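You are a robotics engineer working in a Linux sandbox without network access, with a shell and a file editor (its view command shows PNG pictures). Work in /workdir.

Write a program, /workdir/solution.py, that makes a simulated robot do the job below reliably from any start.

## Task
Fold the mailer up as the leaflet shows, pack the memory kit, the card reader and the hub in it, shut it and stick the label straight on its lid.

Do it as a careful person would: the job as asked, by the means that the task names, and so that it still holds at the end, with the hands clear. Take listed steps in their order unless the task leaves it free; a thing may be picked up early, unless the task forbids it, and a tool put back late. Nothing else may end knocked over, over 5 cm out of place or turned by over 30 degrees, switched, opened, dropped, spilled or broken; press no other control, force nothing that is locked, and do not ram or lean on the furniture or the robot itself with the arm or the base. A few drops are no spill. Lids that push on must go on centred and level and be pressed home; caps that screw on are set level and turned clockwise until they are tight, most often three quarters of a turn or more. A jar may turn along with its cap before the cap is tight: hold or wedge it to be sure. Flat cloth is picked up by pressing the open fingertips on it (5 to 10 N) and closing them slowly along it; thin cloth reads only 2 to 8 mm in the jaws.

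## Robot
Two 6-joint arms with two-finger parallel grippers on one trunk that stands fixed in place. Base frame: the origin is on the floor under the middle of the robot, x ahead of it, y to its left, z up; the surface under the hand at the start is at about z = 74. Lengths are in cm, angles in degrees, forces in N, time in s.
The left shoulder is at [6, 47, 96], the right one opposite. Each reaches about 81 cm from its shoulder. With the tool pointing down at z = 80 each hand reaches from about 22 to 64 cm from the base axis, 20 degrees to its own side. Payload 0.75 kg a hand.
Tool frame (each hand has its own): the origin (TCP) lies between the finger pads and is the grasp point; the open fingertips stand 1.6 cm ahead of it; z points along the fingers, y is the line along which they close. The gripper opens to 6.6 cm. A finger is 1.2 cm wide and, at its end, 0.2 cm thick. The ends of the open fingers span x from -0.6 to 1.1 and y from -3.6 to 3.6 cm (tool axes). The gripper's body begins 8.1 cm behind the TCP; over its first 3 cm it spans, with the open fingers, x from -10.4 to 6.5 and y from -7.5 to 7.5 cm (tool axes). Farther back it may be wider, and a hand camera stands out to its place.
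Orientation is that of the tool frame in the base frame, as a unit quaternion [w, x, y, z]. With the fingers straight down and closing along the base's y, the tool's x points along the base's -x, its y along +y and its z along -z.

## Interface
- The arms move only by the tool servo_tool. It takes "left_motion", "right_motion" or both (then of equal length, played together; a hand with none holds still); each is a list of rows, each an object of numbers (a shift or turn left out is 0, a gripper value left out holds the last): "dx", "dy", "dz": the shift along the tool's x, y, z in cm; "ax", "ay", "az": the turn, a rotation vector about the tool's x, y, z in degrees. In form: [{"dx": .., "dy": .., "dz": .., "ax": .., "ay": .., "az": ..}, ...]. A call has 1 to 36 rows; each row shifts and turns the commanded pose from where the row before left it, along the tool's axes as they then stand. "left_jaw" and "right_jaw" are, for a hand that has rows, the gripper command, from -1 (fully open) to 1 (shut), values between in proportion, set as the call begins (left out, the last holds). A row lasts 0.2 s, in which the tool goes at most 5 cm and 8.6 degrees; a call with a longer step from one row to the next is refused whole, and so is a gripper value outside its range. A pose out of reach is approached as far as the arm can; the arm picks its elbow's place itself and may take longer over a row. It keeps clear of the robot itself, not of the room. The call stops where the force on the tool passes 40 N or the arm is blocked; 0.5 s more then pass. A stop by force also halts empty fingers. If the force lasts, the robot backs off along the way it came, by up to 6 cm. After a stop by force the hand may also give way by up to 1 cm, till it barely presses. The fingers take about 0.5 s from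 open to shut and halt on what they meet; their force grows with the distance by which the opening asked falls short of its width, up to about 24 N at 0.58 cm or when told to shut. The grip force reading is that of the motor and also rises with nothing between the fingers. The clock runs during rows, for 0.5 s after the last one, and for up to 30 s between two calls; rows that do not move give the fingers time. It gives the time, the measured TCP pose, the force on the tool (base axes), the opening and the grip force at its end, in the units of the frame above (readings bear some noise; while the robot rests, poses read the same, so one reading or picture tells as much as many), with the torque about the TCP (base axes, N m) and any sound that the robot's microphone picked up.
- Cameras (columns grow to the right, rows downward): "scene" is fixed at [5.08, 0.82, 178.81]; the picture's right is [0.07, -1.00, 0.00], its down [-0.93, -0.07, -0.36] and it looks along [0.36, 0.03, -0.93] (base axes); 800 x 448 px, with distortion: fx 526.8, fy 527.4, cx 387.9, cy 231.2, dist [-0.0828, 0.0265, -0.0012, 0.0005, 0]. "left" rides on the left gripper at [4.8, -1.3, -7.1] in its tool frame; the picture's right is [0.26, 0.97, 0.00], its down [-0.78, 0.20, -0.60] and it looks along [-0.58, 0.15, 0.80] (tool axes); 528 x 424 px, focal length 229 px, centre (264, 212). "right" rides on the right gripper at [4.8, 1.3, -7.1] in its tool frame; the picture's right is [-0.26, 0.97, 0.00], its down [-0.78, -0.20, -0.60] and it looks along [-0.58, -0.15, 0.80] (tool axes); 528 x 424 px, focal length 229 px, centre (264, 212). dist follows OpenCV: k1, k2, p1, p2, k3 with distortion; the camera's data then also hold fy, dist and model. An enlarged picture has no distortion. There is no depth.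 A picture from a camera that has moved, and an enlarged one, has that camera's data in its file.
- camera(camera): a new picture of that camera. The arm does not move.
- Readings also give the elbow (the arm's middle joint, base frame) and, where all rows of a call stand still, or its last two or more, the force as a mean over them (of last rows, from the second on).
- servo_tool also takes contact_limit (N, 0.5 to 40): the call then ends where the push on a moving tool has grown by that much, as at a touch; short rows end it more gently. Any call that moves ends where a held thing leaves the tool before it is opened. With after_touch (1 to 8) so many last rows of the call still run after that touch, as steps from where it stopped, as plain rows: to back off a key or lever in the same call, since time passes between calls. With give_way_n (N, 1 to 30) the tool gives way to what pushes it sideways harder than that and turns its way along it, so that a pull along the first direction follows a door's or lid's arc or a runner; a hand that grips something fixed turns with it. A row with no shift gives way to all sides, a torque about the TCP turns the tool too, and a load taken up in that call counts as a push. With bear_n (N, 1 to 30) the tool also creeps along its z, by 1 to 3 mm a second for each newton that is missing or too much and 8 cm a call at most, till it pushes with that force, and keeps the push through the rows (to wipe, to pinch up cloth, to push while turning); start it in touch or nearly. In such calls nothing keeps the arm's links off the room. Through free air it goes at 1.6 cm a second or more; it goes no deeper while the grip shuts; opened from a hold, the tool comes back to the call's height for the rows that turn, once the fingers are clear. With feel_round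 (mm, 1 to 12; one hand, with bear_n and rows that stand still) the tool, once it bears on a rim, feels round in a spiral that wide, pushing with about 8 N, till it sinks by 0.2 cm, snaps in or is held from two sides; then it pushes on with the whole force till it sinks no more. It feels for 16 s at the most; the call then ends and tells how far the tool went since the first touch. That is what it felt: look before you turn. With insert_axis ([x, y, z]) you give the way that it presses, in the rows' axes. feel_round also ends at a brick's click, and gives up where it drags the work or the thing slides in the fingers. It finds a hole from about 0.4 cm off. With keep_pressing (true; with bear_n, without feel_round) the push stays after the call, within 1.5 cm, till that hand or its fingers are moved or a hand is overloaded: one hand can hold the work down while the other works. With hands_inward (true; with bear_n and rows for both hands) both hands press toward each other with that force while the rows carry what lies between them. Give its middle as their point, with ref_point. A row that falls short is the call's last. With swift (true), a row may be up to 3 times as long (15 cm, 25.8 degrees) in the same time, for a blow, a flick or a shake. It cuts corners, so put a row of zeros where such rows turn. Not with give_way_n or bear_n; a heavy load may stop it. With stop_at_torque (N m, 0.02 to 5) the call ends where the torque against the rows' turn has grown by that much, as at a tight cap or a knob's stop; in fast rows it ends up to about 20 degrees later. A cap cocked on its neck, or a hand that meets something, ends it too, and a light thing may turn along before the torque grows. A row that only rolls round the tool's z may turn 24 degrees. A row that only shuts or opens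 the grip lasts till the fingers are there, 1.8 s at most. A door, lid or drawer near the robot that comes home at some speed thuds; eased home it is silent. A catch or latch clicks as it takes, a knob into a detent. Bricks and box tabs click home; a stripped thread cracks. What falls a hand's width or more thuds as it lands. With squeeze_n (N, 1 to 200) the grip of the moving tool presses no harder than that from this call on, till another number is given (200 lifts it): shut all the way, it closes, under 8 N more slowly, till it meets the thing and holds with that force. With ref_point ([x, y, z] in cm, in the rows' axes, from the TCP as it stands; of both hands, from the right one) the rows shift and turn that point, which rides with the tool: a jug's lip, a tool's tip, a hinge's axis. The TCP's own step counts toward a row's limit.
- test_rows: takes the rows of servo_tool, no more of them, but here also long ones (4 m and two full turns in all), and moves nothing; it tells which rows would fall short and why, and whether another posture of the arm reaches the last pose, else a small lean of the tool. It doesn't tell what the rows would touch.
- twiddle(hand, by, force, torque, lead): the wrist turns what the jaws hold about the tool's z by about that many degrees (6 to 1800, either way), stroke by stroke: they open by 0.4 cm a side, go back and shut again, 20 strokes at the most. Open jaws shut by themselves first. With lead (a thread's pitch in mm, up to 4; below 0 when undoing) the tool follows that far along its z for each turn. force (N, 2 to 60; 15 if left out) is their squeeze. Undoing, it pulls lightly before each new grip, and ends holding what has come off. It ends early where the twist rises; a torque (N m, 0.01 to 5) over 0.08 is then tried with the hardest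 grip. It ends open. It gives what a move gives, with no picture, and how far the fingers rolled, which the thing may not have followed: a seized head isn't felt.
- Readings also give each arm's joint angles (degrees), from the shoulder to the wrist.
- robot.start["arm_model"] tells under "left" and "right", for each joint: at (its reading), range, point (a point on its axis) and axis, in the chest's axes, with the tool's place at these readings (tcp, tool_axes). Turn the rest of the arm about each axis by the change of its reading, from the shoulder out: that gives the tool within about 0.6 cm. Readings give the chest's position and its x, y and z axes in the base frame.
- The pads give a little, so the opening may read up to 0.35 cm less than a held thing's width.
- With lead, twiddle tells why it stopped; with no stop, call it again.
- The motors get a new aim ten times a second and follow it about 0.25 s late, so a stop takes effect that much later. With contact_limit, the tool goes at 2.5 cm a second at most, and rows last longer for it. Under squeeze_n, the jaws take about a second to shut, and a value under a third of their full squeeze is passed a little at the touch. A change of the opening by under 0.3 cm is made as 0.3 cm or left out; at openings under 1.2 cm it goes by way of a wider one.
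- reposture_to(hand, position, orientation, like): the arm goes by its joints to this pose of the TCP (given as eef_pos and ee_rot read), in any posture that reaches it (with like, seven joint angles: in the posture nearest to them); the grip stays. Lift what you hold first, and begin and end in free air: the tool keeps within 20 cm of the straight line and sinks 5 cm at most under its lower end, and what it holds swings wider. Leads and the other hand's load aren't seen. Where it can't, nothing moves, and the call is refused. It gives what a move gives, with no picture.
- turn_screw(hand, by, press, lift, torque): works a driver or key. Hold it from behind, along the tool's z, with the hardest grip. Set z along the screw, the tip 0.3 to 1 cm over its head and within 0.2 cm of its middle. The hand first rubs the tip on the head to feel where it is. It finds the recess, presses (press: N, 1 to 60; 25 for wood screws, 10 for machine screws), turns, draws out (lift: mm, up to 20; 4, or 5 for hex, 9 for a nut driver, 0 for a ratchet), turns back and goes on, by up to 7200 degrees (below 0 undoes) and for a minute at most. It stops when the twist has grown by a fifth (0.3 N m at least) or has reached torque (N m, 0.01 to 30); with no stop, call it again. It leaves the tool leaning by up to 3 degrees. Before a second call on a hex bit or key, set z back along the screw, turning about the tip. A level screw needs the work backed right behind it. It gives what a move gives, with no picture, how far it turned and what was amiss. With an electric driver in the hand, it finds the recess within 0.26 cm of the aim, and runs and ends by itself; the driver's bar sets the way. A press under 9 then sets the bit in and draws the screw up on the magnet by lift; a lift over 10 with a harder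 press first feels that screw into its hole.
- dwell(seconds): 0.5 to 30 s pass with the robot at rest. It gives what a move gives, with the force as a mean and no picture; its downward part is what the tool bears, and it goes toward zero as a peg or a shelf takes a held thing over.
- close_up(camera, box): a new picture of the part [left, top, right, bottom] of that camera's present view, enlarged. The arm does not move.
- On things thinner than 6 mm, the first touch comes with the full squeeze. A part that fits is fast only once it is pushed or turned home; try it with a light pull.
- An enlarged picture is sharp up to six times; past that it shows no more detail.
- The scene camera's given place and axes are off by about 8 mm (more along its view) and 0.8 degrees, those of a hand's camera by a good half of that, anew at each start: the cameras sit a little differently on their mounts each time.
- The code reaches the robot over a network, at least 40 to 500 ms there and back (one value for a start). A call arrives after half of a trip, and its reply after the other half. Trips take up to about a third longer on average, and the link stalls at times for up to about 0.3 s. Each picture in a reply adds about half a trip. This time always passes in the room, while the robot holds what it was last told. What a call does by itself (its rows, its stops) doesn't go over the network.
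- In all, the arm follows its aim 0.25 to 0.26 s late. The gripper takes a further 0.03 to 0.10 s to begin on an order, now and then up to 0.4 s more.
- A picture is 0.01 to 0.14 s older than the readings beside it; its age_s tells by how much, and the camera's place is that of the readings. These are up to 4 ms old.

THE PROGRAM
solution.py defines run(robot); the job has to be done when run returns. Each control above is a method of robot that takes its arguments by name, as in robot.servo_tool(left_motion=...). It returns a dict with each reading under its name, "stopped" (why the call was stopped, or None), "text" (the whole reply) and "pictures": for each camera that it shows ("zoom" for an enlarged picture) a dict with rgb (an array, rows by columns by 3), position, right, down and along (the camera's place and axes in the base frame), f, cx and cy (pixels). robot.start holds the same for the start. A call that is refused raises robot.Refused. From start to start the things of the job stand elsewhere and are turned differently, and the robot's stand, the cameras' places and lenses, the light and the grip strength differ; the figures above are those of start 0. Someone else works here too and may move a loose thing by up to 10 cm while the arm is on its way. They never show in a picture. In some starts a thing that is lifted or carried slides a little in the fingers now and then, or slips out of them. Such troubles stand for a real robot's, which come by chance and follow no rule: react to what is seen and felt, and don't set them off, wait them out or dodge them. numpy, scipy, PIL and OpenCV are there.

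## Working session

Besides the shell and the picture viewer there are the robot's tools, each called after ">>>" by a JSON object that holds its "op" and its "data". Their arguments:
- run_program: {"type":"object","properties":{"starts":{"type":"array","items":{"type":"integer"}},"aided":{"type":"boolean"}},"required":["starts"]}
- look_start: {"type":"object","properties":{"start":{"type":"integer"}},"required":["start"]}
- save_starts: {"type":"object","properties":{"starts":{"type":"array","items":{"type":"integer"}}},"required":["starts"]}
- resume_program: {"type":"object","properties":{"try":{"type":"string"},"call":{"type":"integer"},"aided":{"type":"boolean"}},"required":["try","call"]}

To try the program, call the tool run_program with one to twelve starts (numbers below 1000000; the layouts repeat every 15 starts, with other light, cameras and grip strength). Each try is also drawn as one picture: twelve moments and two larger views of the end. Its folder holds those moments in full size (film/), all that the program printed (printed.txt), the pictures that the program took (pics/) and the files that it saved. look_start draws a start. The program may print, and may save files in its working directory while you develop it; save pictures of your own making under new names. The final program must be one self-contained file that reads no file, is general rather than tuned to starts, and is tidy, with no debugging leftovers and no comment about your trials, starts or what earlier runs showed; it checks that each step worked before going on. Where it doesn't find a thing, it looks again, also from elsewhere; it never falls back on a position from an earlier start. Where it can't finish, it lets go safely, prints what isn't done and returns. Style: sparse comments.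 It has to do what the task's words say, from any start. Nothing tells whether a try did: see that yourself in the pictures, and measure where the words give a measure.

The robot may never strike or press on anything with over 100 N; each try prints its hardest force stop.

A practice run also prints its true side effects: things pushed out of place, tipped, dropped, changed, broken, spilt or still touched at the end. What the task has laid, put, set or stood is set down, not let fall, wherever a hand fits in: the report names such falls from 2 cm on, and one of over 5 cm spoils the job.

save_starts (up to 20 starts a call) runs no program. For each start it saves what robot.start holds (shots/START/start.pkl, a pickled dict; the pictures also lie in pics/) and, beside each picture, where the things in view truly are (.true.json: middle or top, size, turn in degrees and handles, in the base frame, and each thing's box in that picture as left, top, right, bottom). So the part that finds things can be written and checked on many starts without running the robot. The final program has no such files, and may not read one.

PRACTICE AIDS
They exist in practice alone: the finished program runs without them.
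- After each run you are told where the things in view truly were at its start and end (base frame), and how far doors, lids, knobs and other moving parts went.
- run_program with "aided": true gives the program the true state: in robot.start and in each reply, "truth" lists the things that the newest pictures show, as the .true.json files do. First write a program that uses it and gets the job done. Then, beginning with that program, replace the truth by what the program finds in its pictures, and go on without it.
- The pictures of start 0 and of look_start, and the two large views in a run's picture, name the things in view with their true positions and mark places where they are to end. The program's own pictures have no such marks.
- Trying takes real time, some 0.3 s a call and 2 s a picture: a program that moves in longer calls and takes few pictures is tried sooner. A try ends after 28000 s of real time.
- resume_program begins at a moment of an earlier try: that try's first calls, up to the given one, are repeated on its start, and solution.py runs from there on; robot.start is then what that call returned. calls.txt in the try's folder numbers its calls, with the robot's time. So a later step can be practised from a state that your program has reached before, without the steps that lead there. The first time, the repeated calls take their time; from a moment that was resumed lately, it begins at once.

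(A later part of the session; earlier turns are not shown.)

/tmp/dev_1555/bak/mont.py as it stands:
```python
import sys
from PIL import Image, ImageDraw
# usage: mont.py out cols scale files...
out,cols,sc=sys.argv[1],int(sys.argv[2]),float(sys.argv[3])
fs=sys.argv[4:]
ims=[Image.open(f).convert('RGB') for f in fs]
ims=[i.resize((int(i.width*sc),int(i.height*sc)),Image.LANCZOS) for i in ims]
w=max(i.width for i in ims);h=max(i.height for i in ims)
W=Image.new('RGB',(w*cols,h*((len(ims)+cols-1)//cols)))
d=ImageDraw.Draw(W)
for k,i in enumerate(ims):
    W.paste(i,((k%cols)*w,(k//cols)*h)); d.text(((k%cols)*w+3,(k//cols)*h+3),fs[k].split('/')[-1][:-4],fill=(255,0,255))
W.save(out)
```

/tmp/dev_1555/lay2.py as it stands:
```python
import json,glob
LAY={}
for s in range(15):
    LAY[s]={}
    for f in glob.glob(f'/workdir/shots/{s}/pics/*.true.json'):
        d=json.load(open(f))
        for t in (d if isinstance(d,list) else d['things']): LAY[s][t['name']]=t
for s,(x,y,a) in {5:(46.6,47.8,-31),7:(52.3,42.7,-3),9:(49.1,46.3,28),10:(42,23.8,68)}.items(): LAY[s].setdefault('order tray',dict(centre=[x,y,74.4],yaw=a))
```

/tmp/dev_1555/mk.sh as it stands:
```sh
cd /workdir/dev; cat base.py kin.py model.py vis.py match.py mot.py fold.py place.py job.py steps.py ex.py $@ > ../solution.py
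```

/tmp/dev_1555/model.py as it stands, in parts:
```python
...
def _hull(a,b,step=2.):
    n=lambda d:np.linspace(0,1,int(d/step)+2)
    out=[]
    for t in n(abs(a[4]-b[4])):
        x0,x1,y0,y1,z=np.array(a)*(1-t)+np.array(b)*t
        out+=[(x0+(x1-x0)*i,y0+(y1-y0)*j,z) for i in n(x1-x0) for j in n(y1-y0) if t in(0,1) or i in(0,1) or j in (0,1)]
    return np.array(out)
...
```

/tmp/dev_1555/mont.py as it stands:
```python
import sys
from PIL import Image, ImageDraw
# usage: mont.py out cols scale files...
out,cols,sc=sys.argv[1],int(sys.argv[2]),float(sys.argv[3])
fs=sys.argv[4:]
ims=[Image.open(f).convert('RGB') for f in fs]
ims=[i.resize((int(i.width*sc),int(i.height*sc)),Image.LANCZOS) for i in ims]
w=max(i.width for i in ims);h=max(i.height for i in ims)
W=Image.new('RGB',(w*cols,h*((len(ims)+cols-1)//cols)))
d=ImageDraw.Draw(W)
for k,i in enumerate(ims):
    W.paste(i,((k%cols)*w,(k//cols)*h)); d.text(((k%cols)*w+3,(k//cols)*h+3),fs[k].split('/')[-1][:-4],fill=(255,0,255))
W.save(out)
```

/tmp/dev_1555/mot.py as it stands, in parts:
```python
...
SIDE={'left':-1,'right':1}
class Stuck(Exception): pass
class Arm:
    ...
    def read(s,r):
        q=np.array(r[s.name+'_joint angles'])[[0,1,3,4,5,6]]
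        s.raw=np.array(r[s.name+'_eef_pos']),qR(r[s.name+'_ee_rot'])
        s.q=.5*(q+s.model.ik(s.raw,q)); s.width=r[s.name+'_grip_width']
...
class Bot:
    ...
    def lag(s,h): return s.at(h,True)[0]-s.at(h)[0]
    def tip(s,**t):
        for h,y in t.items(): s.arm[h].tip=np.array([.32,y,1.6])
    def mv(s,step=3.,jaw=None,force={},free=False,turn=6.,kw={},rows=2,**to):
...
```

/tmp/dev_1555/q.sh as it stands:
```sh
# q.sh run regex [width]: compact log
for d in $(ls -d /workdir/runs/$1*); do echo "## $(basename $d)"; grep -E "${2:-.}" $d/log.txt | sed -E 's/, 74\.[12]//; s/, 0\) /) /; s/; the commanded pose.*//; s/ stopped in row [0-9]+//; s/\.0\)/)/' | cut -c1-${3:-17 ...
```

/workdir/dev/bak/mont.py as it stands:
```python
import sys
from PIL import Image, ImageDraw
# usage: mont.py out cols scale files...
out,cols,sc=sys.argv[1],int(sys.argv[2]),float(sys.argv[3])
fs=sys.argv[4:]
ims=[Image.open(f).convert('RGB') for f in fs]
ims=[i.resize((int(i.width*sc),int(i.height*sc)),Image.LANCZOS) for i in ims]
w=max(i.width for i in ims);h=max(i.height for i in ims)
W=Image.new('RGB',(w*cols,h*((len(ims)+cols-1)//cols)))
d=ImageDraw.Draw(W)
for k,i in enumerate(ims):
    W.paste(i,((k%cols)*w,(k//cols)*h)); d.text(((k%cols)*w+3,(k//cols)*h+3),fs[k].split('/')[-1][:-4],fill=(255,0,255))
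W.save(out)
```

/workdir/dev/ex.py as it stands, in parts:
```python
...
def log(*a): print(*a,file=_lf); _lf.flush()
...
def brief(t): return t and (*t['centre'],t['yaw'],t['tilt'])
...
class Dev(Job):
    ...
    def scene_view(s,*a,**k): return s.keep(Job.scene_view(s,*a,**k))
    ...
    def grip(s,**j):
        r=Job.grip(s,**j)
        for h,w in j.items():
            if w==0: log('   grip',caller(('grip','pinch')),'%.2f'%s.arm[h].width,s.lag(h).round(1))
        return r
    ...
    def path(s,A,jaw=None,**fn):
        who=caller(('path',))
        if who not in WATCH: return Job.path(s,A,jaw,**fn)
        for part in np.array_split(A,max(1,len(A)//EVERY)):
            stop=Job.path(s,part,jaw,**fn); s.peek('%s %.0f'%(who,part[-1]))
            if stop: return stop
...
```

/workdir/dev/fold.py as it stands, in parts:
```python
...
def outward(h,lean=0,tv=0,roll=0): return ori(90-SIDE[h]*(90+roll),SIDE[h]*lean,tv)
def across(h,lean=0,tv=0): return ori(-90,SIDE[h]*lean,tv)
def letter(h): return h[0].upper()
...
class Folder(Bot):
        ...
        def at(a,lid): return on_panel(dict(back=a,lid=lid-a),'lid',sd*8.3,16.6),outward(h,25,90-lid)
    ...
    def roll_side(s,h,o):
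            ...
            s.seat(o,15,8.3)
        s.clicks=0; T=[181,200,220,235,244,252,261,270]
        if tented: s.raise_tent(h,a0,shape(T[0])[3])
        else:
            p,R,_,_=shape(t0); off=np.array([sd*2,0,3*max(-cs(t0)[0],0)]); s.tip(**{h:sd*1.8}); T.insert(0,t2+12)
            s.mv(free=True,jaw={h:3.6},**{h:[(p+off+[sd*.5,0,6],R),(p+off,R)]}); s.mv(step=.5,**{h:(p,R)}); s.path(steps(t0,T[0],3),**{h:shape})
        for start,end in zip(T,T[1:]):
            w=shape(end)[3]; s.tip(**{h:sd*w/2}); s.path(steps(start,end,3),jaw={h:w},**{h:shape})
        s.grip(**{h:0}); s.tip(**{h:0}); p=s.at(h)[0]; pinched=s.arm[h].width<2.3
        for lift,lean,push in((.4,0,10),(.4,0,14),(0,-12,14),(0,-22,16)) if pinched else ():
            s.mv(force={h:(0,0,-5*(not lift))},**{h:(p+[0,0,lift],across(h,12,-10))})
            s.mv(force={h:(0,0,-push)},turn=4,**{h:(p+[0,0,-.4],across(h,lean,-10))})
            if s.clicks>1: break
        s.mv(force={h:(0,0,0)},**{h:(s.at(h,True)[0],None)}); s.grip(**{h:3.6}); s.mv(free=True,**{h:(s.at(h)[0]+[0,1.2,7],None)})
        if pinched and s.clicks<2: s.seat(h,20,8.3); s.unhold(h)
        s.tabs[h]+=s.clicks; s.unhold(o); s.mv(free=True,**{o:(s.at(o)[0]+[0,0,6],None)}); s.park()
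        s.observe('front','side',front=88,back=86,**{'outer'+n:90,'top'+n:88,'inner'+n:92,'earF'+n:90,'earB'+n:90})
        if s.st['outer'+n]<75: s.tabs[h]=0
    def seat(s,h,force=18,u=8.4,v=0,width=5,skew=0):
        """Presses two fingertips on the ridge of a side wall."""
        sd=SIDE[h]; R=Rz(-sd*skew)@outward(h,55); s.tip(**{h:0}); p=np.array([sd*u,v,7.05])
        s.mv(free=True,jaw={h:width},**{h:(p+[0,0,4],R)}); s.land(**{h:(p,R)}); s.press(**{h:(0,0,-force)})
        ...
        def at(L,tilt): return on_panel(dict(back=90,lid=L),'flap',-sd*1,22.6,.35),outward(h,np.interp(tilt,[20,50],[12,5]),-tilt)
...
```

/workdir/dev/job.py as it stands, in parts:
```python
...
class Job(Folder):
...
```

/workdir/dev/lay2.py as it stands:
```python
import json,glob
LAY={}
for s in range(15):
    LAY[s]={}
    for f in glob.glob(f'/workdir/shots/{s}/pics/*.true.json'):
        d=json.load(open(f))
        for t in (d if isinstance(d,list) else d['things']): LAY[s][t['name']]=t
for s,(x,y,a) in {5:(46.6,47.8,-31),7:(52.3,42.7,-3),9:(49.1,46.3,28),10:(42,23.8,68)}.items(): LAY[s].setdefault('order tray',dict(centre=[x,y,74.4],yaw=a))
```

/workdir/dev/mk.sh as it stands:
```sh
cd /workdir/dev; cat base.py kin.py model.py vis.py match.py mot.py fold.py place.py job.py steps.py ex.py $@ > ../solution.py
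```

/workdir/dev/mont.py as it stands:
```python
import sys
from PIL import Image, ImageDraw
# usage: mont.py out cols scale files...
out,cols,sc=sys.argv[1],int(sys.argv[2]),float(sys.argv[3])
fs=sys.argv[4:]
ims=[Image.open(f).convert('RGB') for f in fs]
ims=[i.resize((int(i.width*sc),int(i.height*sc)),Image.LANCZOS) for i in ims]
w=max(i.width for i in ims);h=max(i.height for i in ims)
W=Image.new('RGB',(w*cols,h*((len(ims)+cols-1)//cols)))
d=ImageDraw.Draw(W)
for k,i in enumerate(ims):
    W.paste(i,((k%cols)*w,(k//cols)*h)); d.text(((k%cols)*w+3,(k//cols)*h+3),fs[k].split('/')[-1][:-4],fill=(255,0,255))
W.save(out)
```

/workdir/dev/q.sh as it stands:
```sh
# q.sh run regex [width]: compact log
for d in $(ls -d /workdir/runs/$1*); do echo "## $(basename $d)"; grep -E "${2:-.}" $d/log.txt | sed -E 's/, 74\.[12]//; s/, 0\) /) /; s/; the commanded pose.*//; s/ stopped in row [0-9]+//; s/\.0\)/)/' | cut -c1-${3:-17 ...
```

>>> {"op": "resume_program", "data": {"try": "runs/106_start153", "call": 484, "aided": true}}

```text
start 153: the program ran to its end; ended at 978 s after 3 calls; force stops 0; side effects: post mailer right side is still touched; post mailer right inner is still touched; post mailer left roll is still touched; picture: runs/108_start153/film.png
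truly, at the start (base frame, cm): mailer middle [35.4, 11.3, 74.1], turned -87.0 degrees; memory kit middle [45.4, 42.0, 75.2], turned 82.0 degrees; mailer inside top [35.8, 11.3, 74.3], turned -87.0 degrees; card reader middle [52.9, 40.9, 75.2], turned 82.0 degrees; hub middle [60.5, 39.9, 75.2], turned 82.0 degrees; label middle [32.9, -32.3, 81.5], turned -95.0 degrees; mailer left inner wall middle [34.5, 31.0, 74.1], turned to 0.0 degrees (shut 90.0, open 0.0); mailer left wall top middle [34.6, 27.5, 74.1], turned to 0.0 degrees (shut 90.0, open 0.0); mailer right front ear middle [27.4, -0.4, 74.1], turned to -0.0 degrees (shut 90.0, open 0.0); mailer left outer wall middle [34.8, 23.9, 74.1], turned to -0.0 degrees (shut 90.0, open 0.0); mailer left front ear middle [26.3, 22.3, 74.1], turned to -0.0 degrees (shut 90.0, open 0.0); mailer right outer wall middle [35.9, -1.3, 74.1], turned to -0.0 degrees (shut 90.0, open 0.0); mailer right wall top middle [36.1, -4.8, 74.1], turned to 0.0 degrees (shut 90.0, open 0.0); mailer right inner wall middle [36.2, -8.4, 74.1], turned to 0.0 degrees (shut 90.0, open 0.0); mailer front wall middle [26.7, 10.9, 74.1], turned to 0.0 degrees (shut 90.0, open 0.0); mailer left back ear middle [43.3, 23.1, 74.1], turned to 0.0 degrees (shut 90.0, open 0.0)
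truly, at the end (base frame, cm): mailer middle [31.4, 9.9, 74.1], turned -90.0 degrees; mailer inside top [31.8, 9.9, 74.3], turned -90.0 degrees; hub middle [60.5, 39.9, 75.2], turned 82.0 degrees; label middle [32.9, -32.3, 81.5], turned -95.0 degrees; mailer right inner wall middle [31.5, 2.0, 77.8], turned to 89.1 degrees (shut 90.0, open 0.0); mailer right outer wall middle [31.5, 0.5, 77.4], turned to 88.8 degrees (shut 90.0, open 0.0); mailer left wall top middle [31.4, 18.9, 80.6], turned to 94.9 degrees (shut 90.0, open 0.0); mailer right wall top middle [31.5, 0.7, 80.8], turned to 74.6 degrees (shut 90.0, open 0.0); mailer right front ear middle [28.4, 0.8, 77.3], turned to 89.4 degrees (shut 90.0, open 0.0); mailer left outer wall middle [31.4, 19.2, 77.4], turned to 89.6 degrees (shut 90.0, open 0.0); mailer left inner wall middle [31.4, 18.6, 77.4], turned to 85.5 degrees (shut 90.0, open 0.0); mailer left back ear middle [34.4, 18.9, 77.2], turned to 89.5 degrees (shut 90.0, open 0.0); mailer left lid wing middle [39.8, 20.5, 84.9], turned to -0.4 degrees (shut 90.0, open 0.0); mailer front wall middle [26.0, 9.9, 77.4], turned to 88.7 degrees (shut 90.0, open 0.0); mailer back wall middle [36.8, 9.9, 77.4], turned to 90.8 degrees (shut 90.0, open 0.0); mailer right lid wing middle [39.9, -0.7, 84.9], turned to 0.0 degrees (shut 90.0, open 0.0)
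truly, parts that move: mailer left inner wall turns from 90 (shut) to 0 (open) degrees: 0 at the start, 0 to 97.5 on the way, 85.5 at the end; mailer left wall top turns from 90 (shut) to 0 (open) degrees: 0 at the start, 0 to 94.9 on the way, 94.9 at the end; mailer right front ear turns from 90 (shut) to 0 (open) degrees: -0 at the start, -0 to 96.2 on the way, 89.4 at the end; mailer left outer wall turns from 90 (shut) to 0 (open) degrees: -0 at the start, -0 to 89.6 on the way, 89.6 at the end; mailer left front ear turns from 90 (shut) to 0 (open) degrees: -0 at the start, -0 to -0 on the way, -0 at the end; mailer right outer wall turns from 90 (shut) to 0 (open) degrees: -0 at the start, -0 to 90 on the way, 88.8 at the end; mailer right wall top turns from 90 (shut) to 0 (open) degrees: 0 at the start, 0 to 75.4 on the way, 74.6 at the end; mailer right inner wall turns from 90 (shut) to 0 (open) degrees: 0 at the start, 0 to 89.9 on the way, 89.1 at the end
```

```bash
cd /workdir/dev; cat ../runs/108_start153/log.txt | cut -c1-400; ls ../runs/108_start153/pics | tail; P=../runs/108_start153/pics; Q=../runs/107_start153/pics; python mont.py /tmp/a.png 3 1 $P/485_zoom.png $P/486_left.png $P/487_right.png $Q/579_zoom.png $Q/580_zoom.png $Q/581_right.png 2>&1 | tail -1
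```

```text
[('right inner wall', 89), ('right outer wall', 89), ('left wall top', 95), ('right wall top', 75), ('right front ear', 89), ('right back ear', 89), ('left outer wall', 90), ('left inner wall', 86), ('left back ear', 90), ('left lid wing', 0), ('front wall', 89)]
[('right inner wall', 89), ('right outer wall', 89), ('left wall top', 95), ('right wall top', 75), ('right front ear', 89), ('right back ear', 89), ('left outer wall', 90), ('left inner wall', 86), ('left back ear', 90), ('left lid wing', 0), ('front wall', 89), ('back wall', 91)]
[('right inner wall', 89), ('right outer wall', 89), ('left wall top', 95), ('right wall top', 75), ('right front ear', 89), ('right back ear', 89), ('left outer wall', 90), ('left inner wall', 86), ('left back ear', 90), ('left lid wing', 0), ('front wall', 89), ('back wall', 91)]
taken
543_zoom.json
543_zoom.png
544_left.json
544_left.png
545_right.json
545_right.png
FileNotFoundError: [Errno 2] No such file or directory: '../runs/108_start153/pics/485_zoom.png'
```

```bash
cd /workdir/dev; P=../runs/108_start153/pics; Q=../runs/107_start153/pics; python mont.py /tmp/a.png 2 1 $P/543_zoom.png $P/545_right.png $Q/580_zoom.png $Q/581_right.png 2>&1 | tail -1
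```

```text
(no output)
```

View /tmp/a.png

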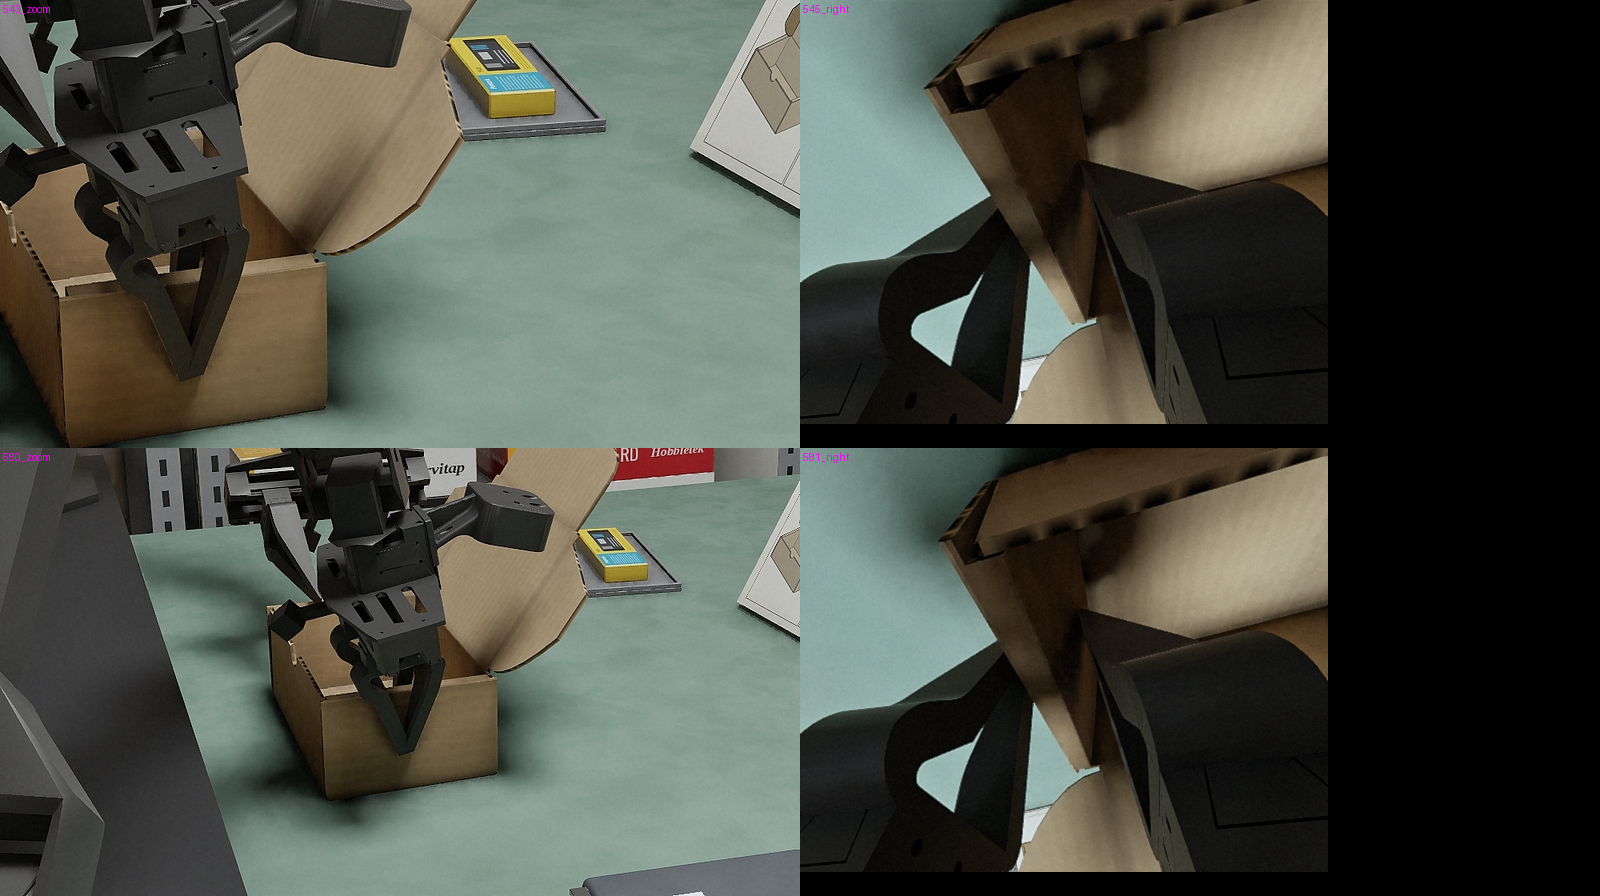

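>>> {"op": "resume_program", "data": {"try": "runs/106_start153", "call": 488, "aided": true}}

```text
start 153: the program ran to its end; ended at 984 s after 3 calls; force stops 0; side effects: post mailer right side is still touched; post mailer right inner is still touched; post mailer left roll is still touched; picture: runs/109_start153/film.png
truly, at the start (base frame, cm): mailer middle [35.4, 11.3, 74.1], turned -87.0 degrees; memory kit middle [45.4, 42.0, 75.2], turned 82.0 degrees; mailer inside top [35.8, 11.3, 74.3], turned -87.0 degrees; card reader middle [52.9, 40.9, 75.2], turned 82.0 degrees; hub middle [60.5, 39.9, 75.2], turned 82.0 degrees; label middle [32.9, -32.3, 81.5], turned -95.0 degrees; mailer left inner wall middle [34.5, 31.0, 74.1], turned to 0.0 degrees (shut 90.0, open 0.0); mailer left wall top middle [34.6, 27.5, 74.1], turned to 0.0 degrees (shut 90.0, open 0.0); mailer right front ear middle [27.4, -0.4, 74.1], turned to -0.0 degrees (shut 90.0, open 0.0); mailer left outer wall middle [34.8, 23.9, 74.1], turned to -0.0 degrees (shut 90.0, open 0.0); mailer left front ear middle [26.3, 22.3, 74.1], turned to -0.0 degrees (shut 90.0, open 0.0); mailer right outer wall middle [35.9, -1.3, 74.1], turned to -0.0 degrees (shut 90.0, open 0.0); mailer right wall top middle [36.1, -4.8, 74.1], turned to 0.0 degrees (shut 90.0, open 0.0); mailer right inner wall middle [36.2, -8.4, 74.1], turned to 0.0 degrees (shut 90.0, open 0.0); mailer front wall middle [26.7, 10.9, 74.1], turned to 0.0 degrees (shut 90.0, open 0.0); mailer left back ear middle [43.3, 23.1, 74.1], turned to 0.0 degrees (shut 90.0, open 0.0)
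truly, at the end (base frame, cm): mailer middle [31.5, 10.1, 74.2], turned -89.0 degrees; mailer inside top [31.9, 10.1, 74.3], turned -89.0 degrees; hub middle [60.5, 39.9, 75.2], turned 82.0 degrees; label middle [32.9, -32.3, 81.5], turned -95.0 degrees; mailer right inner wall middle [31.6, 1.4, 77.7], turned to 111.0 degrees (shut 90.0, open 0.0); mailer right outer wall middle [31.6, 0.8, 77.4], turned to 90.0 degrees (shut 90.0, open 0.0); mailer left wall top middle [31.4, 19.1, 80.6], turned to 94.9 degrees (shut 90.0, open 0.0); mailer right wall top middle [31.6, 1.1, 80.8], turned to 69.0 degrees (shut 90.0, open 0.0); mailer right front ear middle [28.5, 1.0, 77.3], turned to 89.5 degrees (shut 90.0, open 0.0); mailer left outer wall middle [31.4, 19.4, 77.4], turned to 89.6 degrees (shut 90.0, open 0.0); mailer left inner wall middle [31.4, 18.8, 77.4], turned to 85.4 degrees (shut 90.0, open 0.0); mailer left lid wing middle [39.8, 20.8, 84.9], turned to -0.4 degrees (shut 90.0, open 0.0); mailer front wall middle [26.0, 10.0, 77.4], turned to 88.7 degrees (shut 90.0, open 0.0); mailer back wall middle [36.9, 10.1, 77.4], turned to 90.8 degrees (shut 90.0, open 0.0); mailer right lid wing middle [40.0, -0.4, 84.9], turned to 0.0 degrees (shut 90.0, open 0.0); mailer lid middle [39.9, 10.2, 84.9], turned to -36.8 degrees (shut 90.0, open 0.0)
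truly, parts that move: mailer left inner wall turns from 90 (shut) to 0 (open) degrees: 0 at the start, 0 to 85.5 on the way, 85.4 at the end; mailer left wall top turns from 90 (shut) to 0 (open) degrees: 0 at the start, 0 to 94.9 on the way, 94.9 at the end; mailer right front ear turns from 90 (shut) to 0 (open) degrees: -0 at the start, -0 to 89.8 on the way, 89.5 at the end; mailer left outer wall turns from 90 (shut) to 0 (open) degrees: -0 at the start, -0 to 89.6 on the way, 89.6 at the end; mailer left front ear turns from 90 (shut) to 0 (open) degrees: -0 at the start, -0 to -0 on the way, -0 at the end; mailer right outer wall turns from 90 (shut) to 0 (open) degrees: -0 at the start, -0 to 90 on the way, 90 at the end; mailer right wall top turns from 90 (shut) to 0 (open) degrees: 0 at the start, 0 to 75.7 on the way, 69 at the end; mailer right inner wall turns from 90 (shut) to 0 (open) degrees: 0 at the start, 0 to 111 on the way, 111 at the end
```

>>> {"op": "resume_program", "data": {"try": "runs/106_start153", "call": 496, "aided": true}}

```text
start 153: the program ran to its end; ended at 1001 s after 3 calls; force stops 0; side effects: post mailer right side is still touched; post mailer right inner is still touched; post mailer left roll is still touched; picture: runs/110_start153/film.png
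truly, at the start (base frame, cm): mailer middle [35.4, 11.3, 74.1], turned -87.0 degrees; memory kit middle [45.4, 42.0, 75.2], turned 82.0 degrees; mailer inside top [35.8, 11.3, 74.3], turned -87.0 degrees; card reader middle [52.9, 40.9, 75.2], turned 82.0 degrees; hub middle [60.5, 39.9, 75.2], turned 82.0 degrees; label middle [32.9, -32.3, 81.5], turned -95.0 degrees; mailer left inner wall middle [34.5, 31.0, 74.1], turned to 0.0 degrees (shut 90.0, open 0.0); mailer left wall top middle [34.6, 27.5, 74.1], turned to 0.0 degrees (shut 90.0, open 0.0); mailer right front ear middle [27.4, -0.4, 74.1], turned to -0.0 degrees (shut 90.0, open 0.0); mailer left outer wall middle [34.8, 23.9, 74.1], turned to -0.0 degrees (shut 90.0, open 0.0); mailer left front ear middle [26.3, 22.3, 74.1], turned to -0.0 degrees (shut 90.0, open 0.0); mailer right outer wall middle [35.9, -1.3, 74.1], turned to -0.0 degrees (shut 90.0, open 0.0); mailer right wall top middle [36.1, -4.8, 74.1], turned to 0.0 degrees (shut 90.0, open 0.0); mailer right inner wall middle [36.2, -8.4, 74.1], turned to 0.0 degrees (shut 90.0, open 0.0); mailer front wall middle [26.7, 10.9, 74.1], turned to 0.0 degrees (shut 90.0, open 0.0); mailer left back ear middle [43.3, 23.1, 74.1], turned to 0.0 degrees (shut 90.0, open 0.0)
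truly, at the end (base frame, cm): mailer middle [31.6, 10.6, 75.0], turned -91.0 degrees; memory kit middle [45.4, 42.0, 75.2], turned 82.0 degrees; mailer inside top [32.0, 10.6, 75.2], turned -91.0 degrees; card reader middle [52.9, 40.9, 75.2], turned 82.0 degrees; hub middle [60.5, 39.9, 75.2], turned 82.0 degrees; label middle [32.9, -32.3, 81.5], turned -95.0 degrees; mailer right outer wall middle [31.4, 1.7, 79.1], turned to 90.4 degrees (shut 90.0, open 0.0); mailer right inner wall middle [31.4, 2.3, 79.4], turned to 117.8 degrees (shut 90.0, open 0.0); mailer left wall top middle [31.7, 20.1, 80.6], turned to 94.4 degrees (shut 90.0, open 0.0); mailer right front ear middle [28.4, 2.0, 79.0], turned to 90.0 degrees (shut 90.0, open 0.0); mailer right back ear middle [34.4, 1.9, 78.9], turned to 90.0 degrees (shut 90.0, open 0.0); mailer right wall top middle [31.4, 2.3, 82.5], turned to 61.8 degrees (shut 90.0, open 0.0); mailer left inner wall middle [31.7, 19.5, 77.4], turned to 85.9 degrees (shut 90.0, open 0.0); mailer left outer wall middle [31.7, 20.2, 77.4], turned to 90.4 degrees (shut 90.0, open 0.0); mailer left lid wing middle [40.2, 22.0, 84.7], turned to -0.4 degrees (shut 90.0, open 0.0); mailer front wall middle [26.1, 11.0, 78.2], turned to 88.8 degrees (shut 90.0, open 0.0)
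truly, parts that move: mailer left inner wall turns from 90 (shut) to 0 (open) degrees: 0 at the start, 0 to 85.9 on the way, 85.9 at the end; mailer left wall top turns from 90 (shut) to 0 (open) degrees: 0 at the start, 0 to 94.9 on the way, 94.4 at the end; mailer right front ear turns from 90 (shut) to 0 (open) degrees: -0 at the start, -0 to 90 on the way, 90 at the end; mailer left outer wall turns from 90 (shut) to 0 (open) degrees: -0 at the start, -0 to 90.4 on the way, 90.4 at the end; mailer left front ear turns from 90 (shut) to 0 (open) degrees: -0 at the start, -0 to -0 on the way, -0 at the end; mailer right outer wall turns from 90 (shut) to 0 (open) degrees: -0 at the start, -0 to 90.4 on the way, 90.4 at the end; mailer right wall top turns from 90 (shut) to 0 (open) degrees: 0 at the start, 0 to 75.7 on the way, 61.8 at the end; mailer right inner wall turns from 90 (shut) to 0 (open) degrees: 0 at the start, 0 to 123.1 on the way, 117.8 at the end
```

```bash
cd /workdir/runs; for d in $(ls -d 09[0-9]_* 10[0-6]_* 08[0-9]_*); do [ -f $d/log.txt ] && awk -v d=$d '/grip roll_side/{g=$3" "$4" "$5" "$6" "$7; c=""} /roll_side heard|seat heard/{c=c" "$0} /left the tool/&&/roll_side/{l="LEFT"} /^  roll_side t/{gsub(/ +!! [0-9]+/,"",c); print d, g, l, c; l=""; g=""}' $d/log.txt; done | awk '{print}' > /tmp/rolls.txt; wc -l /tmp/rolls.txt; awk '{printf "%.1f\n",$2}' /tmp/rolls.txt | sort -n | uniq -c; grep -v "click, click" /tmp/rolls.txt | grep -v "click.*click" | cut -c1-120; echo; grep LEFT /tmp/rolls.txt | cut -c1-120
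```

```text
120 /tmp/rolls.txt
     14 0.0
      2 0.8
     24 0.9
      1 1.5
      4 1.6
     32 1.7
     36 1.8
      7 1.9
081_start54 0.89 [0.1 0.4 0.8]  LEFT 
081_start54 0.86 [ 0.2 -0.1 0.1]  
081_start54 0.86 [ 0.1 -0. 0.  
081_start54 0.89 [ 0.2 -0. 0.1]  
081_start54 0.86 [ 0.2 -0. 0.1]  
081_start54 0.89 [ 0.3 -0.1 0.3] LEFT 
081_start54 0.86 [ 0.1 -0. 0.1] LEFT 
081_start59 0.87 [0.2 0.4 1. ] LEFT 
081_start59 0.87 [ 0.1 -0.1 0.5] LEFT 
081_start59 0.87 [ 0.2 -0.3 0.2]  
081_start59 0.84 [ 0.1 -0.1 0.3] LEFT 
081_start59 0.87 [-0. -0. 0.4]  LEFT 
081_start59 0.84 [0.1 0. 0.5]  LEFT 
081_start59 0.87 [0. 0.2 0.5]  LEFT 
093_start122 0.88 [ 0.2 -0.1 -0.1]  
093_start122 0.87 [ 0.1 -0.1 -0.1]  
093_start122 0.87 [-0. -0.1 0.1]  LEFT 
093_start122 0.88 [ 0. -0.1 0.2] LEFT 
093_start122 0.87 [ 0. -0.2 -0.2]  
093_start122 0.00 [-0. 0.7 1. ]  
093_start125 1.71 [-0.7 0.4 1.5]  LEFT 
094_start122 0.86 [0.2 0.1 0.6]  LEFT 
104_start142 0.00 [0.5 0.7 0.8]   
104_start142 0.00 [-2.9 3.5 3.7]   
104_start142 0.00 [-15.6 23.6 18.4]   
104_start142 0.00 [-21.7 -5.9 19.3]   
104_start142 0.00 [-0.2 0.2 -0.1]   
104_start142 0.00 [-0.1 0. -0.2]   
104_start143 0.00 [ 0.3 -0.3 -0.6]  
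104_start143 0.00 [-0.3 -0.2 -0.8]   
104_start143 0.00 [ 0.1 -0.2 -0.6]  
104_start143 0.00 [-0. -0.1 -0.6]   
106_start153 0.88 [-0.4 -0.1 0.5]  LEFT 
106_start153 0.88 [-0.8 -0.7 -0. ]  
106_start153 0.00 [ 0. -0.2 -0.4]  
106_start153 0.00 [ 0. -0.1 -0.3]  
106_start153 0.00 [-0. -0.2 -0.3]   

081_start47 1.54 [0.4 0.4 1.3]  LEFT  roll_side heard: click, click
081_start47 0.90 [-0.2 -0.3 0.1]  LEFT  seat heard: click, click
081_start51 1.84 [0.5 0.4 1.4]  LEFT  roll_side heard: click, click
081_start54 0.89 [0.1 0.4 0.8]  LEFT 
081_start54 0.89 [ 0.3 -0.1 0.3] LEFT 
081_start54 0.86 [ 0.1 -0. 0.1] LEFT 
081_start56 1.70 [0.5 0.4 1.4]  LEFT  roll_side heard: click, click
081_start59 0.87 [0.2 0.4 1. ] LEFT 
081_start59 0.87 [ 0.1 -0.1 0.5] LEFT 
081_start59 0.84 [ 0.1 -0.1 0.3] LEFT 
081_start59 0.87 [-0. -0. 0.4]  LEFT 
081_start59 0.84 [0.1 0. 0.5]  LEFT 
081_start59 0.87 [0. 0.2 0.5]  LEFT 
093_start120 1.66 [0.4 0.5 1.4]  LEFT  roll_side heard: click, click
093_start121 1.81 [0.5 0.4 1.2]  LEFT  roll_side heard: click, click
093_start121 1.70 [-0.7 0.4 1.6]  LEFT  roll_side heard: click, click
093_start122 0.87 [-0. -0.1 0.1]  LEFT 
093_start122 0.88 [ 0. -0.1 0.2] LEFT 
093_start124 1.81 [-0.5 0.5 1.6]  LEFT  seat heard: click, click
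093_start125 1.71 [-0.7 0.4 1.5]  LEFT 
093_start125 0.90 [-0.2 -0.2 0.2]  LEFT  seat heard: click, click
093_start126 1.81 [0.4 0.5 1.4]  LEFT  roll_side heard: click, click
093_start128 1.70 [-0.9 0.4 1.7]  LEFT  roll_side heard: click, click
093_start129 0.89 [ 0.1 -0. 0.6] LEFT  seat heard: click, click
093_start132 1.71 [-0.6 0.5 1.6]  LEFT  roll_side heard: click, click
093_start134 1.75 [-0.6 0.5 1.6]  LEFT  seat heard: click, click
094_start122 0.86 [0.2 0.1 0.6]  LEFT 
097_start122 1.58 [0.5 0.3 1.6]  LEFT  roll_side heard: click, click
104_start135 1.72 [0.4 0.5 1.4]  LEFT  roll_side heard: click, click
104_start137 1.76 [0.4 0.4 1.5]  LEFT  roll_side heard: click, click
104_start143 0.88 [0.2 0.1 0.3]  LEFT  roll_side heard: click, click
104_start146 1.75 [0.5 0.4 1.6]  LEFT  roll_side heard: click, click
106_start151 1.72 [-0.6 0.4 1.5]  LEFT  roll_side heard: click, click
106_start153 0.88 [-0.4 -0.1 0.5]  LEFT 
106_start156 1.73 [0.5 0.4 1.4]  LEFT  roll_side heard: click, click
106_start158 1.79 [-0.7 0.5 1.4]  LEFT  roll_side heard: click, click
106_start159 1.83 [0.7 0.3 1.5]  LEFT  roll_side heard: click, click
106_start160 1.74 [0.3 0.4 1.4]  LEFT  roll_side heard: click, click
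106_start161 1.79 [0.4 0.5 1.5]  LEFT  roll_side heard: click, click
106_start162 1.73 [0.5 0.3 1.1]  LEFT  roll_side heard: click, click
106_start163 1.94 [0.5 0.3 1.2]  LEFT  roll_side heard: click, click
```

```bash
cd /workdir/dev; cat load.py; cat > /tmp/cl.py <<'E'
import sys; sys.path.insert(0,'/workdir/dev')
exec(''.join(open('/workdir/dev/%s.py'%n).read() for n in 'base kin model vis match mot fold'.split()))
from scipy.spatial import cKDTree
def cloud(h,p,R,w):
    o=w/2; cy=-1.4 if h=='left' else 1.4
    H=lambda a,b:_hull(a,b,.5)
    finger=H((-.6,.6,o,o+.2,1.6),(-2.5,2.5,o+.3,o+2.7,-4.7))
    parts=dict(f=np.vstack([finger,finger*[1,-1,1]]),link=H((-2.2,2.2,-o-2.7,o+2.7,-4.7),(-2.2,2.2,-o-2.7,o+2.7,-8.1))[:0],rail=H((-2.2,2.2,-7.5,7.5,-8.1),(-3,3,-7.5,7.5,-11)),cam=H((4.2,6.5,cy-1.2,cy+1.2,-6.6),(3,6.5,cy-1.2,cy+1.2,-9.2)),motor=H((-9,-6,-2.2,2.2,-9.5),(-10.5,-2,-2.2,2.2,-14)),wrist=H((-3,3,-3,3,-11),(-3,3,-3,3,-22)))
    return {k:(v-[.32,0,1.6])@R.T+p for k,v in parts.items() if len(v)}
for h,o in(('right','left'),('left','right')):
  sd=SIDE[h]
  for lw in(0,5):
    A=cloud(h,np.array([sd*9,0,2.]),across(h,lw,-10),.9)
    for lean in(55,62,70):
        B=cloud(o,np.array([sd*8.9,-.8,7.05]),outward(o,lean),6.6)
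        d=sorted((round(cKDTree(a).query(b)[0].min(),1),i,j) for i,a in A.items() for j,b in B.items())[:4]
        P=np.vstack(list(B.values())); n=np.array([0,np.cos(np.radians(36)),-np.sin(np.radians(36))])
        print(h,lw,lean,[(float(a),b,c) for a,b,c in d],'lid %.1f'%-((P-[0,5.4,6.6])@n).max(),'low %.1f'%P[:,2].min())
E
python /tmp/cl.py
```

```text
import sys,glob,time
for f in ('base','kin','model','vis','match','mot','fold','place','job','steps'): exec(compile(open(f'/workdir/dev/{f}.py').read(),f,'exec'))
exec(open('/workdir/dev/lay2.py').read())
right 0 55 [(0.1, 'cam', 'f'), (0.1, 'rail', 'f'), (0.1, 'rail', 'rail'), (0.9, 'f', 'f')] lid 1.5 low 6.7
right 0 62 [(0.1, 'cam', 'f'), (0.1, 'rail', 'rail'), (0.3, 'rail', 'f'), (0.9, 'f', 'f')] lid 0.9 low 5.4
right 0 70 [(0.2, 'cam', 'f'), (0.5, 'rail', 'f'), (0.9, 'f', 'f'), (0.9, 'rail', 'rail')] lid 0.1 low 4.0
right 5 55 [(0.1, 'cam', 'f'), (0.2, 'rail', 'f'), (0.2, 'rail', 'rail'), (0.9, 'f', 'f')] lid 1.5 low 6.7
right 5 62 [(0.1, 'cam', 'f'), (0.4, 'rail', 'f'), (0.9, 'f', 'f'), (1.0, 'rail', 'rail')] lid 0.9 low 5.4
right 5 70 [(0.2, 'cam', 'f'), (0.6, 'rail', 'f'), (0.9, 'f', 'f'), (1.7, 'rail', 'rail')] lid 0.1 low 4.0
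left 0 55 [(0.1, 'cam', 'f'), (0.1, 'rail', 'f'), (0.1, 'rail', 'rail'), (0.9, 'f', 'f')] lid 1.5 low 6.7
left 0 62 [(0.1, 'cam', 'f'), (0.1, 'rail', 'rail'), (0.3, 'rail', 'f'), (0.9, 'f', 'f')] lid 0.9 low 5.4
left 0 70 [(0.2, 'cam', 'f'), (0.5, 'rail', 'f'), (0.9, 'f', 'f'), (0.9, 'rail', 'rail')] lid 0.1 low 4.0
left 5 55 [(0.1, 'cam', 'f'), (0.2, 'rail', 'f'), (0.2, 'rail', 'rail'), (0.9, 'f', 'f')] lid 1.5 low 6.7
left 5 62 [(0.1, 'cam', 'f'), (0.4, 'rail', 'f'), (0.9, 'f', 'f'), (1.0, 'rail', 'rail')] lid 0.9 low 5.4
left 5 70 [(0.2, 'cam', 'f'), (0.6, 'rail', 'f'), (0.9, 'f', 'f'), (1.7, 'rail', 'rail')] lid 0.1 low 4.0
```

```bash
cd /workdir/dev; cat > /tmp/cl2.py <<'E'
exec(open('/tmp/cl.py').read().split("for h,o in")[0])
import itertools
n=np.array([0,np.cos(np.radians(36)),-np.sin(np.radians(36))]); out=[]
As={(h,vw,tw,lw):cKDTree(np.vstack(list(cloud(h,np.array([SIDE[h]*9,vw,2.3]),across(h,lw,tw),.9).values()))) for h in HANDS for vw,tw,lw in((0,-10,3),(-1,-15,3),(-1.5,-20,3),(-1.5,-25,3))}
for vo,lean,tv,skew in itertools.product((2.8,3.5),(40,50,60,68),(0,-10,-20),(-20,-10,0,10,20)):
    B={h:np.vstack(list(cloud(o,np.array([SIDE[h]*8.8,vo,7.05]),Rz(SIDE[h]*skew)@outward(o,lean,tv),0).values()))[::2] for h,o in(('left','right'),('right','left'))}
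    lid=min(-((P[np.abs(P[:,0])<13.7]-[0,5.4,6.6])@n).max() for P in B.values())
    if lid<0: continue
    for k in{k[1:] for k in As}:
        out.append((min(min(As[(h,*k)].query(B[h],distance_upper_bound=4)[0].min() for h in HANDS),lid+1),lid,k,vo,lean,tv,skew))
for k in sorted({o[2] for o in out}):
    for o in sorted((o for o in out if o[2]==k),reverse=True)[:5]: print('%.1f %.1f'%o[:2],*o[2:])
E
time python /tmp/cl2.py
```

```text
1.0 0.0 (-1.5, -25, 3) 2.8 50 -20 -20
0.4 0.3 (-1.5, -25, 3) 3.5 60 -20 0
0.4 0.4 (-1.5, -25, 3) 3.5 50 -20 -10
0.4 0.6 (-1.5, -25, 3) 3.5 68 -20 10
0.4 0.8 (-1.5, -25, 3) 2.8 60 -20 0
1.0 0.0 (-1.5, -20, 3) 2.8 50 -20 -20
0.5 0.3 (-1.5, -20, 3) 3.5 60 -20 0
0.4 1.2 (-1.5, -20, 3) 2.8 68 -20 10
0.4 0.8 (-1.5, -20, 3) 2.8 60 -20 0
0.3 0.6 (-1.5, -20, 3) 3.5 68 -20 10
0.9 0.0 (-1, -15, 3) 2.8 50 -20 -20
0.4 0.3 (-1, -15, 3) 3.5 60 -20 0
0.3 0.6 (-1, -15, 3) 3.5 68 -20 10
0.2 1.0 (-1, -15, 3) 2.8 50 -20 -10
0.2 1.2 (-1, -15, 3) 2.8 68 -20 10
0.3 0.3 (0, -10, 3) 3.5 60 -20 0
0.2 0.6 (0, -10, 3) 3.5 68 -20 10
0.1 0.4 (0, -10, 3) 3.5 50 -20 -10
0.1 0.8 (0, -10, 3) 2.8 60 -20 0
0.1 2.1 (0, -10, 3) 2.8 50 -20 0
real	0m4.729s
user	0m4.708s
sys	0m0.077s
```

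```bash
cd /workdir/dev; python - <<'E'
s=open('fold.py').read()
old=s[s.index("        s.grip(**{h:0}); s.tip(**{h:0}); p=s.at(h)[0]; pinched="):s.index("        s.tabs[h]+=s.clicks;")]
new="        s.lock_tabs(h)\n"
s=s.replace(old,new)
s=s.replace("    def seat(s,h,","    def lock_tabs(s,h):\n"+old+"    def seat(s,h,")
open('fold.py','w').write(s)
E
cat > cfg.py <<'E'
ORACLE=False; RESUME=['106_start153']; MORE=1
def pk(s,h,tag):
    P=s.robot; P.seen=set(); Job.scene_view(s,s.c+s.G@[SIDE[h]*8,0,5],16); n=letter(h)
    log('    .',tag,brief(P.things.get('mailer')),*['%s=%.0f%s'%(k+n,P.ang[k+n],'' if k+n in P.seen else '?') for k in('outer','top','inner')],'w%.2f'%s.arm[h].width,s.at(h,True)[0].round(1),s.lag(h).round(1),(s.G.T@s.r[h+'_force']).round(),s.clicks)
def lock_tabs(s,h):
    sd=SIDE[h]; pk(s,h,'end')
    s.grip(**{h:0}); s.tip(**{h:0}); p=s.at(h)[0]; pk(s,h,'pinch')
    s.mv(rows=4,jaw={h:0},kw=dict(squeeze_n=6),force={h:(0,0,0)},**{h:(p,across(h,0,-10))}); pk(s,h,'light')
    s.mv(step=.1,force={h:(0,0,-10)},**{h:(p+[0,0,-.6],across(h,0,-10))}); pk(s,h,'down')
    for lean in(-6,-12):
        s.mv(turn=2,force={h:(0,0,-10)},**{h:(p+[0,0,-.6],across(h,lean,-10))}); pk(s,h,'lean %d'%lean)
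    s.mv(step=.1,**{h:(p+[0,0,-1.2],None)}); pk(s,h,'down')
    s.mv(force={h:(0,0,0)},**{h:(s.at(h,True)[0],None)}); s.mv(rows=4,jaw={h:3.6},kw=dict(squeeze_n=200),**{h:(None,None)}); pk(s,h,'open')
    raise Stuck('x')
Dev.lock_tabs=lock_tabs
E
sh mk.sh cfg.py
```

```text
(no output)
```

>>> {"op": "resume_program", "data": {"try": "runs/106_start153", "call": 467, "aided": true}}

```text
start 153: the program ran to its end; ended at 1016 s after 35 calls; force stops 0; side effects: post mailer right inner is still touched; post mailer left roll is still touched; picture: runs/111_start153/film.png
truly, at the start (base frame, cm): mailer middle [35.4, 11.3, 74.1], turned -87.0 degrees; memory kit middle [45.4, 42.0, 75.2], turned 82.0 degrees; mailer inside top [35.8, 11.3, 74.3], turned -87.0 degrees; card reader middle [52.9, 40.9, 75.2], turned 82.0 degrees; hub middle [60.5, 39.9, 75.2], turned 82.0 degrees; label middle [32.9, -32.3, 81.5], turned -95.0 degrees; mailer left inner wall middle [34.5, 31.0, 74.1], turned to 0.0 degrees (shut 90.0, open 0.0); mailer left wall top middle [34.6, 27.5, 74.1], turned to 0.0 degrees (shut 90.0, open 0.0); mailer right front ear middle [27.4, -0.4, 74.1], turned to -0.0 degrees (shut 90.0, open 0.0); mailer left outer wall middle [34.8, 23.9, 74.1], turned to -0.0 degrees (shut 90.0, open 0.0); mailer left front ear middle [26.3, 22.3, 74.1], turned to -0.0 degrees (shut 90.0, open 0.0); mailer right outer wall middle [35.9, -1.3, 74.1], turned to -0.0 degrees (shut 90.0, open 0.0); mailer right wall top middle [36.1, -4.8, 74.1], turned to 0.0 degrees (shut 90.0, open 0.0); mailer right inner wall middle [36.2, -8.4, 74.1], turned to 0.0 degrees (shut 90.0, open 0.0); mailer front wall middle [26.7, 10.9, 74.1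], turned to 0.0 degrees (shut 90.0, open 0.0); mailer left back ear middle [43.3, 23.1, 74.1], turned to 0.0 degrees (shut 90.0, open 0.0)
truly, at the end (base frame, cm): mailer middle [31.4, 9.8, 74.1], turned -90.0 degrees; memory kit middle [45.4, 42.0, 75.2], turned 82.0 degrees; mailer inside top [31.8, 9.8, 74.3], turned -90.0 degrees; hub middle [60.5, 39.9, 75.2], turned 82.0 degrees; label middle [32.9, -32.3, 81.5], turned -95.0 degrees; mailer right inner wall middle [31.4, 2.0, 77.8], turned to 89.2 degrees (shut 90.0, open 0.0); mailer right outer wall middle [31.4, 0.4, 77.4], turned to 88.8 degrees (shut 90.0, open 0.0); mailer left wall top middle [31.4, 18.9, 80.6], turned to 94.9 degrees (shut 90.0, open 0.0); mailer right front ear middle [28.5, 0.8, 77.2], turned to 89.9 degrees (shut 90.0, open 0.0); mailer right wall top middle [31.4, 0.7, 80.8], turned to 74.6 degrees (shut 90.0, open 0.0); mailer left outer wall middle [31.4, 19.2, 77.4], turned to 89.6 degrees (shut 90.0, open 0.0); mailer left inner wall middle [31.4, 18.5, 77.4], turned to 85.4 degrees (shut 90.0, open 0.0); mailer left back ear middle [34.3, 18.9, 77.2], turned to 89.5 degrees (shut 90.0, open 0.0); mailer left lid wing middle [39.8, 20.5, 84.9], turned to -0.4 degrees (shut 90.0, open 0.0); mailer front wall middle [26.0, 9.8, 77.4], turned to 90.6 degrees (shut 90.0, open 0.0); mailer back wall middle [36.8, 9.9, 77.4], turned to 90.8 degrees (shut 90.0, open 0.0)
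truly, parts that move: mailer left inner wall turns from 90 (shut) to 0 (open) degrees: 0 at the start, 0 to 97.5 on the way, 85.4 at the end; mailer left wall top turns from 90 (shut) to 0 (open) degrees: 0 at the start, 0 to 94.9 on the way, 94.9 at the end; mailer right front ear turns from 90 (shut) to 0 (open) degrees: -0 at the start, -0 to 106.6 on the way, 89.9 at the end; mailer left outer wall turns from 90 (shut) to 0 (open) degrees: -0 at the start, -0 to 90.4 on the way, 89.6 at the end; mailer left front ear turns from 90 (shut) to 0 (open) degrees: -0 at the start, -0 to -0 on the way, -0 at the end; mailer right outer wall turns from 90 (shut) to 0 (open) degrees: -0 at the start, -0 to 90.4 on the way, 88.8 at the end; mailer right wall top turns from 90 (shut) to 0 (open) degrees: 0 at the start, 0 to 98 on the way, 74.6 at the end; mailer right inner wall turns from 90 (shut) to 0 (open) degrees: 0 at the start, 0 to 98.3 on the way, 89.2 at the end
```

```bash
cd /workdir/dev; sh q.sh 111 . 200
```

```text
## 111_start153
resume 106_start153 16 0.9
== 16 [8] locking the right side wall call 467 t929
   seat left other width 6.56 lag [ 0.04 -0.19  0.23]
    . end (31.4, 9.9, -90) outerR=89 topR=84 innerR=82 w1.77 [ 7.8 -0.2  2.9] [-0.6 -0.2  0.9] [-6.  1.  7.] 0
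   grip lock_tabs 1.73 [-0.6 -0.2  0.9]
    . pinch (31.4, 9.9, -90) outerR=89 topR=84 innerR=83 w1.73 [ 8.4 -0.2  2.8] [-0.6 -0.2  0.9] [-6.  1.  6.] 0
    . light (31.4, 9.9, -90) outerR=89 topR=83 innerR=84 w1.84 [ 8.3 -0.2  2.8] [-0.6 -0.2  0.9] [ 9. -5.  7.] 0
    . down (31.4, 9.9, -90) outerR=89 topR=83 innerR=84 w2.07 [ 8.2 -0.2  1.8] [-0.8 -0.2  0.5] [ 2. -2. 14.] 0
    . lean -6 (31.4, 9.8, -90) outerR=89 topR=82 innerR=85 w2.18 [ 8.2 -0.1  1.6] [-0.7 -0.1  0.3] [ 0. -0. 10.] 0
    . lean -12 (31.4, 9.8, -90) outerR=90 topR=75 innerR=95 w2.38 [ 8.4 -0.1  1.6] [-0.5 -0.1  0.2] [ 7. -3. 10.] 0
    . down (31.4, 9.8, -90) outerR=90 topR=74 innerR=96 w2.55 [ 8.4 -0.1  1. ] [-0.5 -0.1  0.3] [ 9. -3. 12.] 0
    . open (31.4, 9.8, -90) outerR=89 topR=74 innerR=89 w3.64 [ 8.3 -0.1  1.3] [-0.1 -0.   0.3] [12. -4.  2.] 0
STUCK x
```

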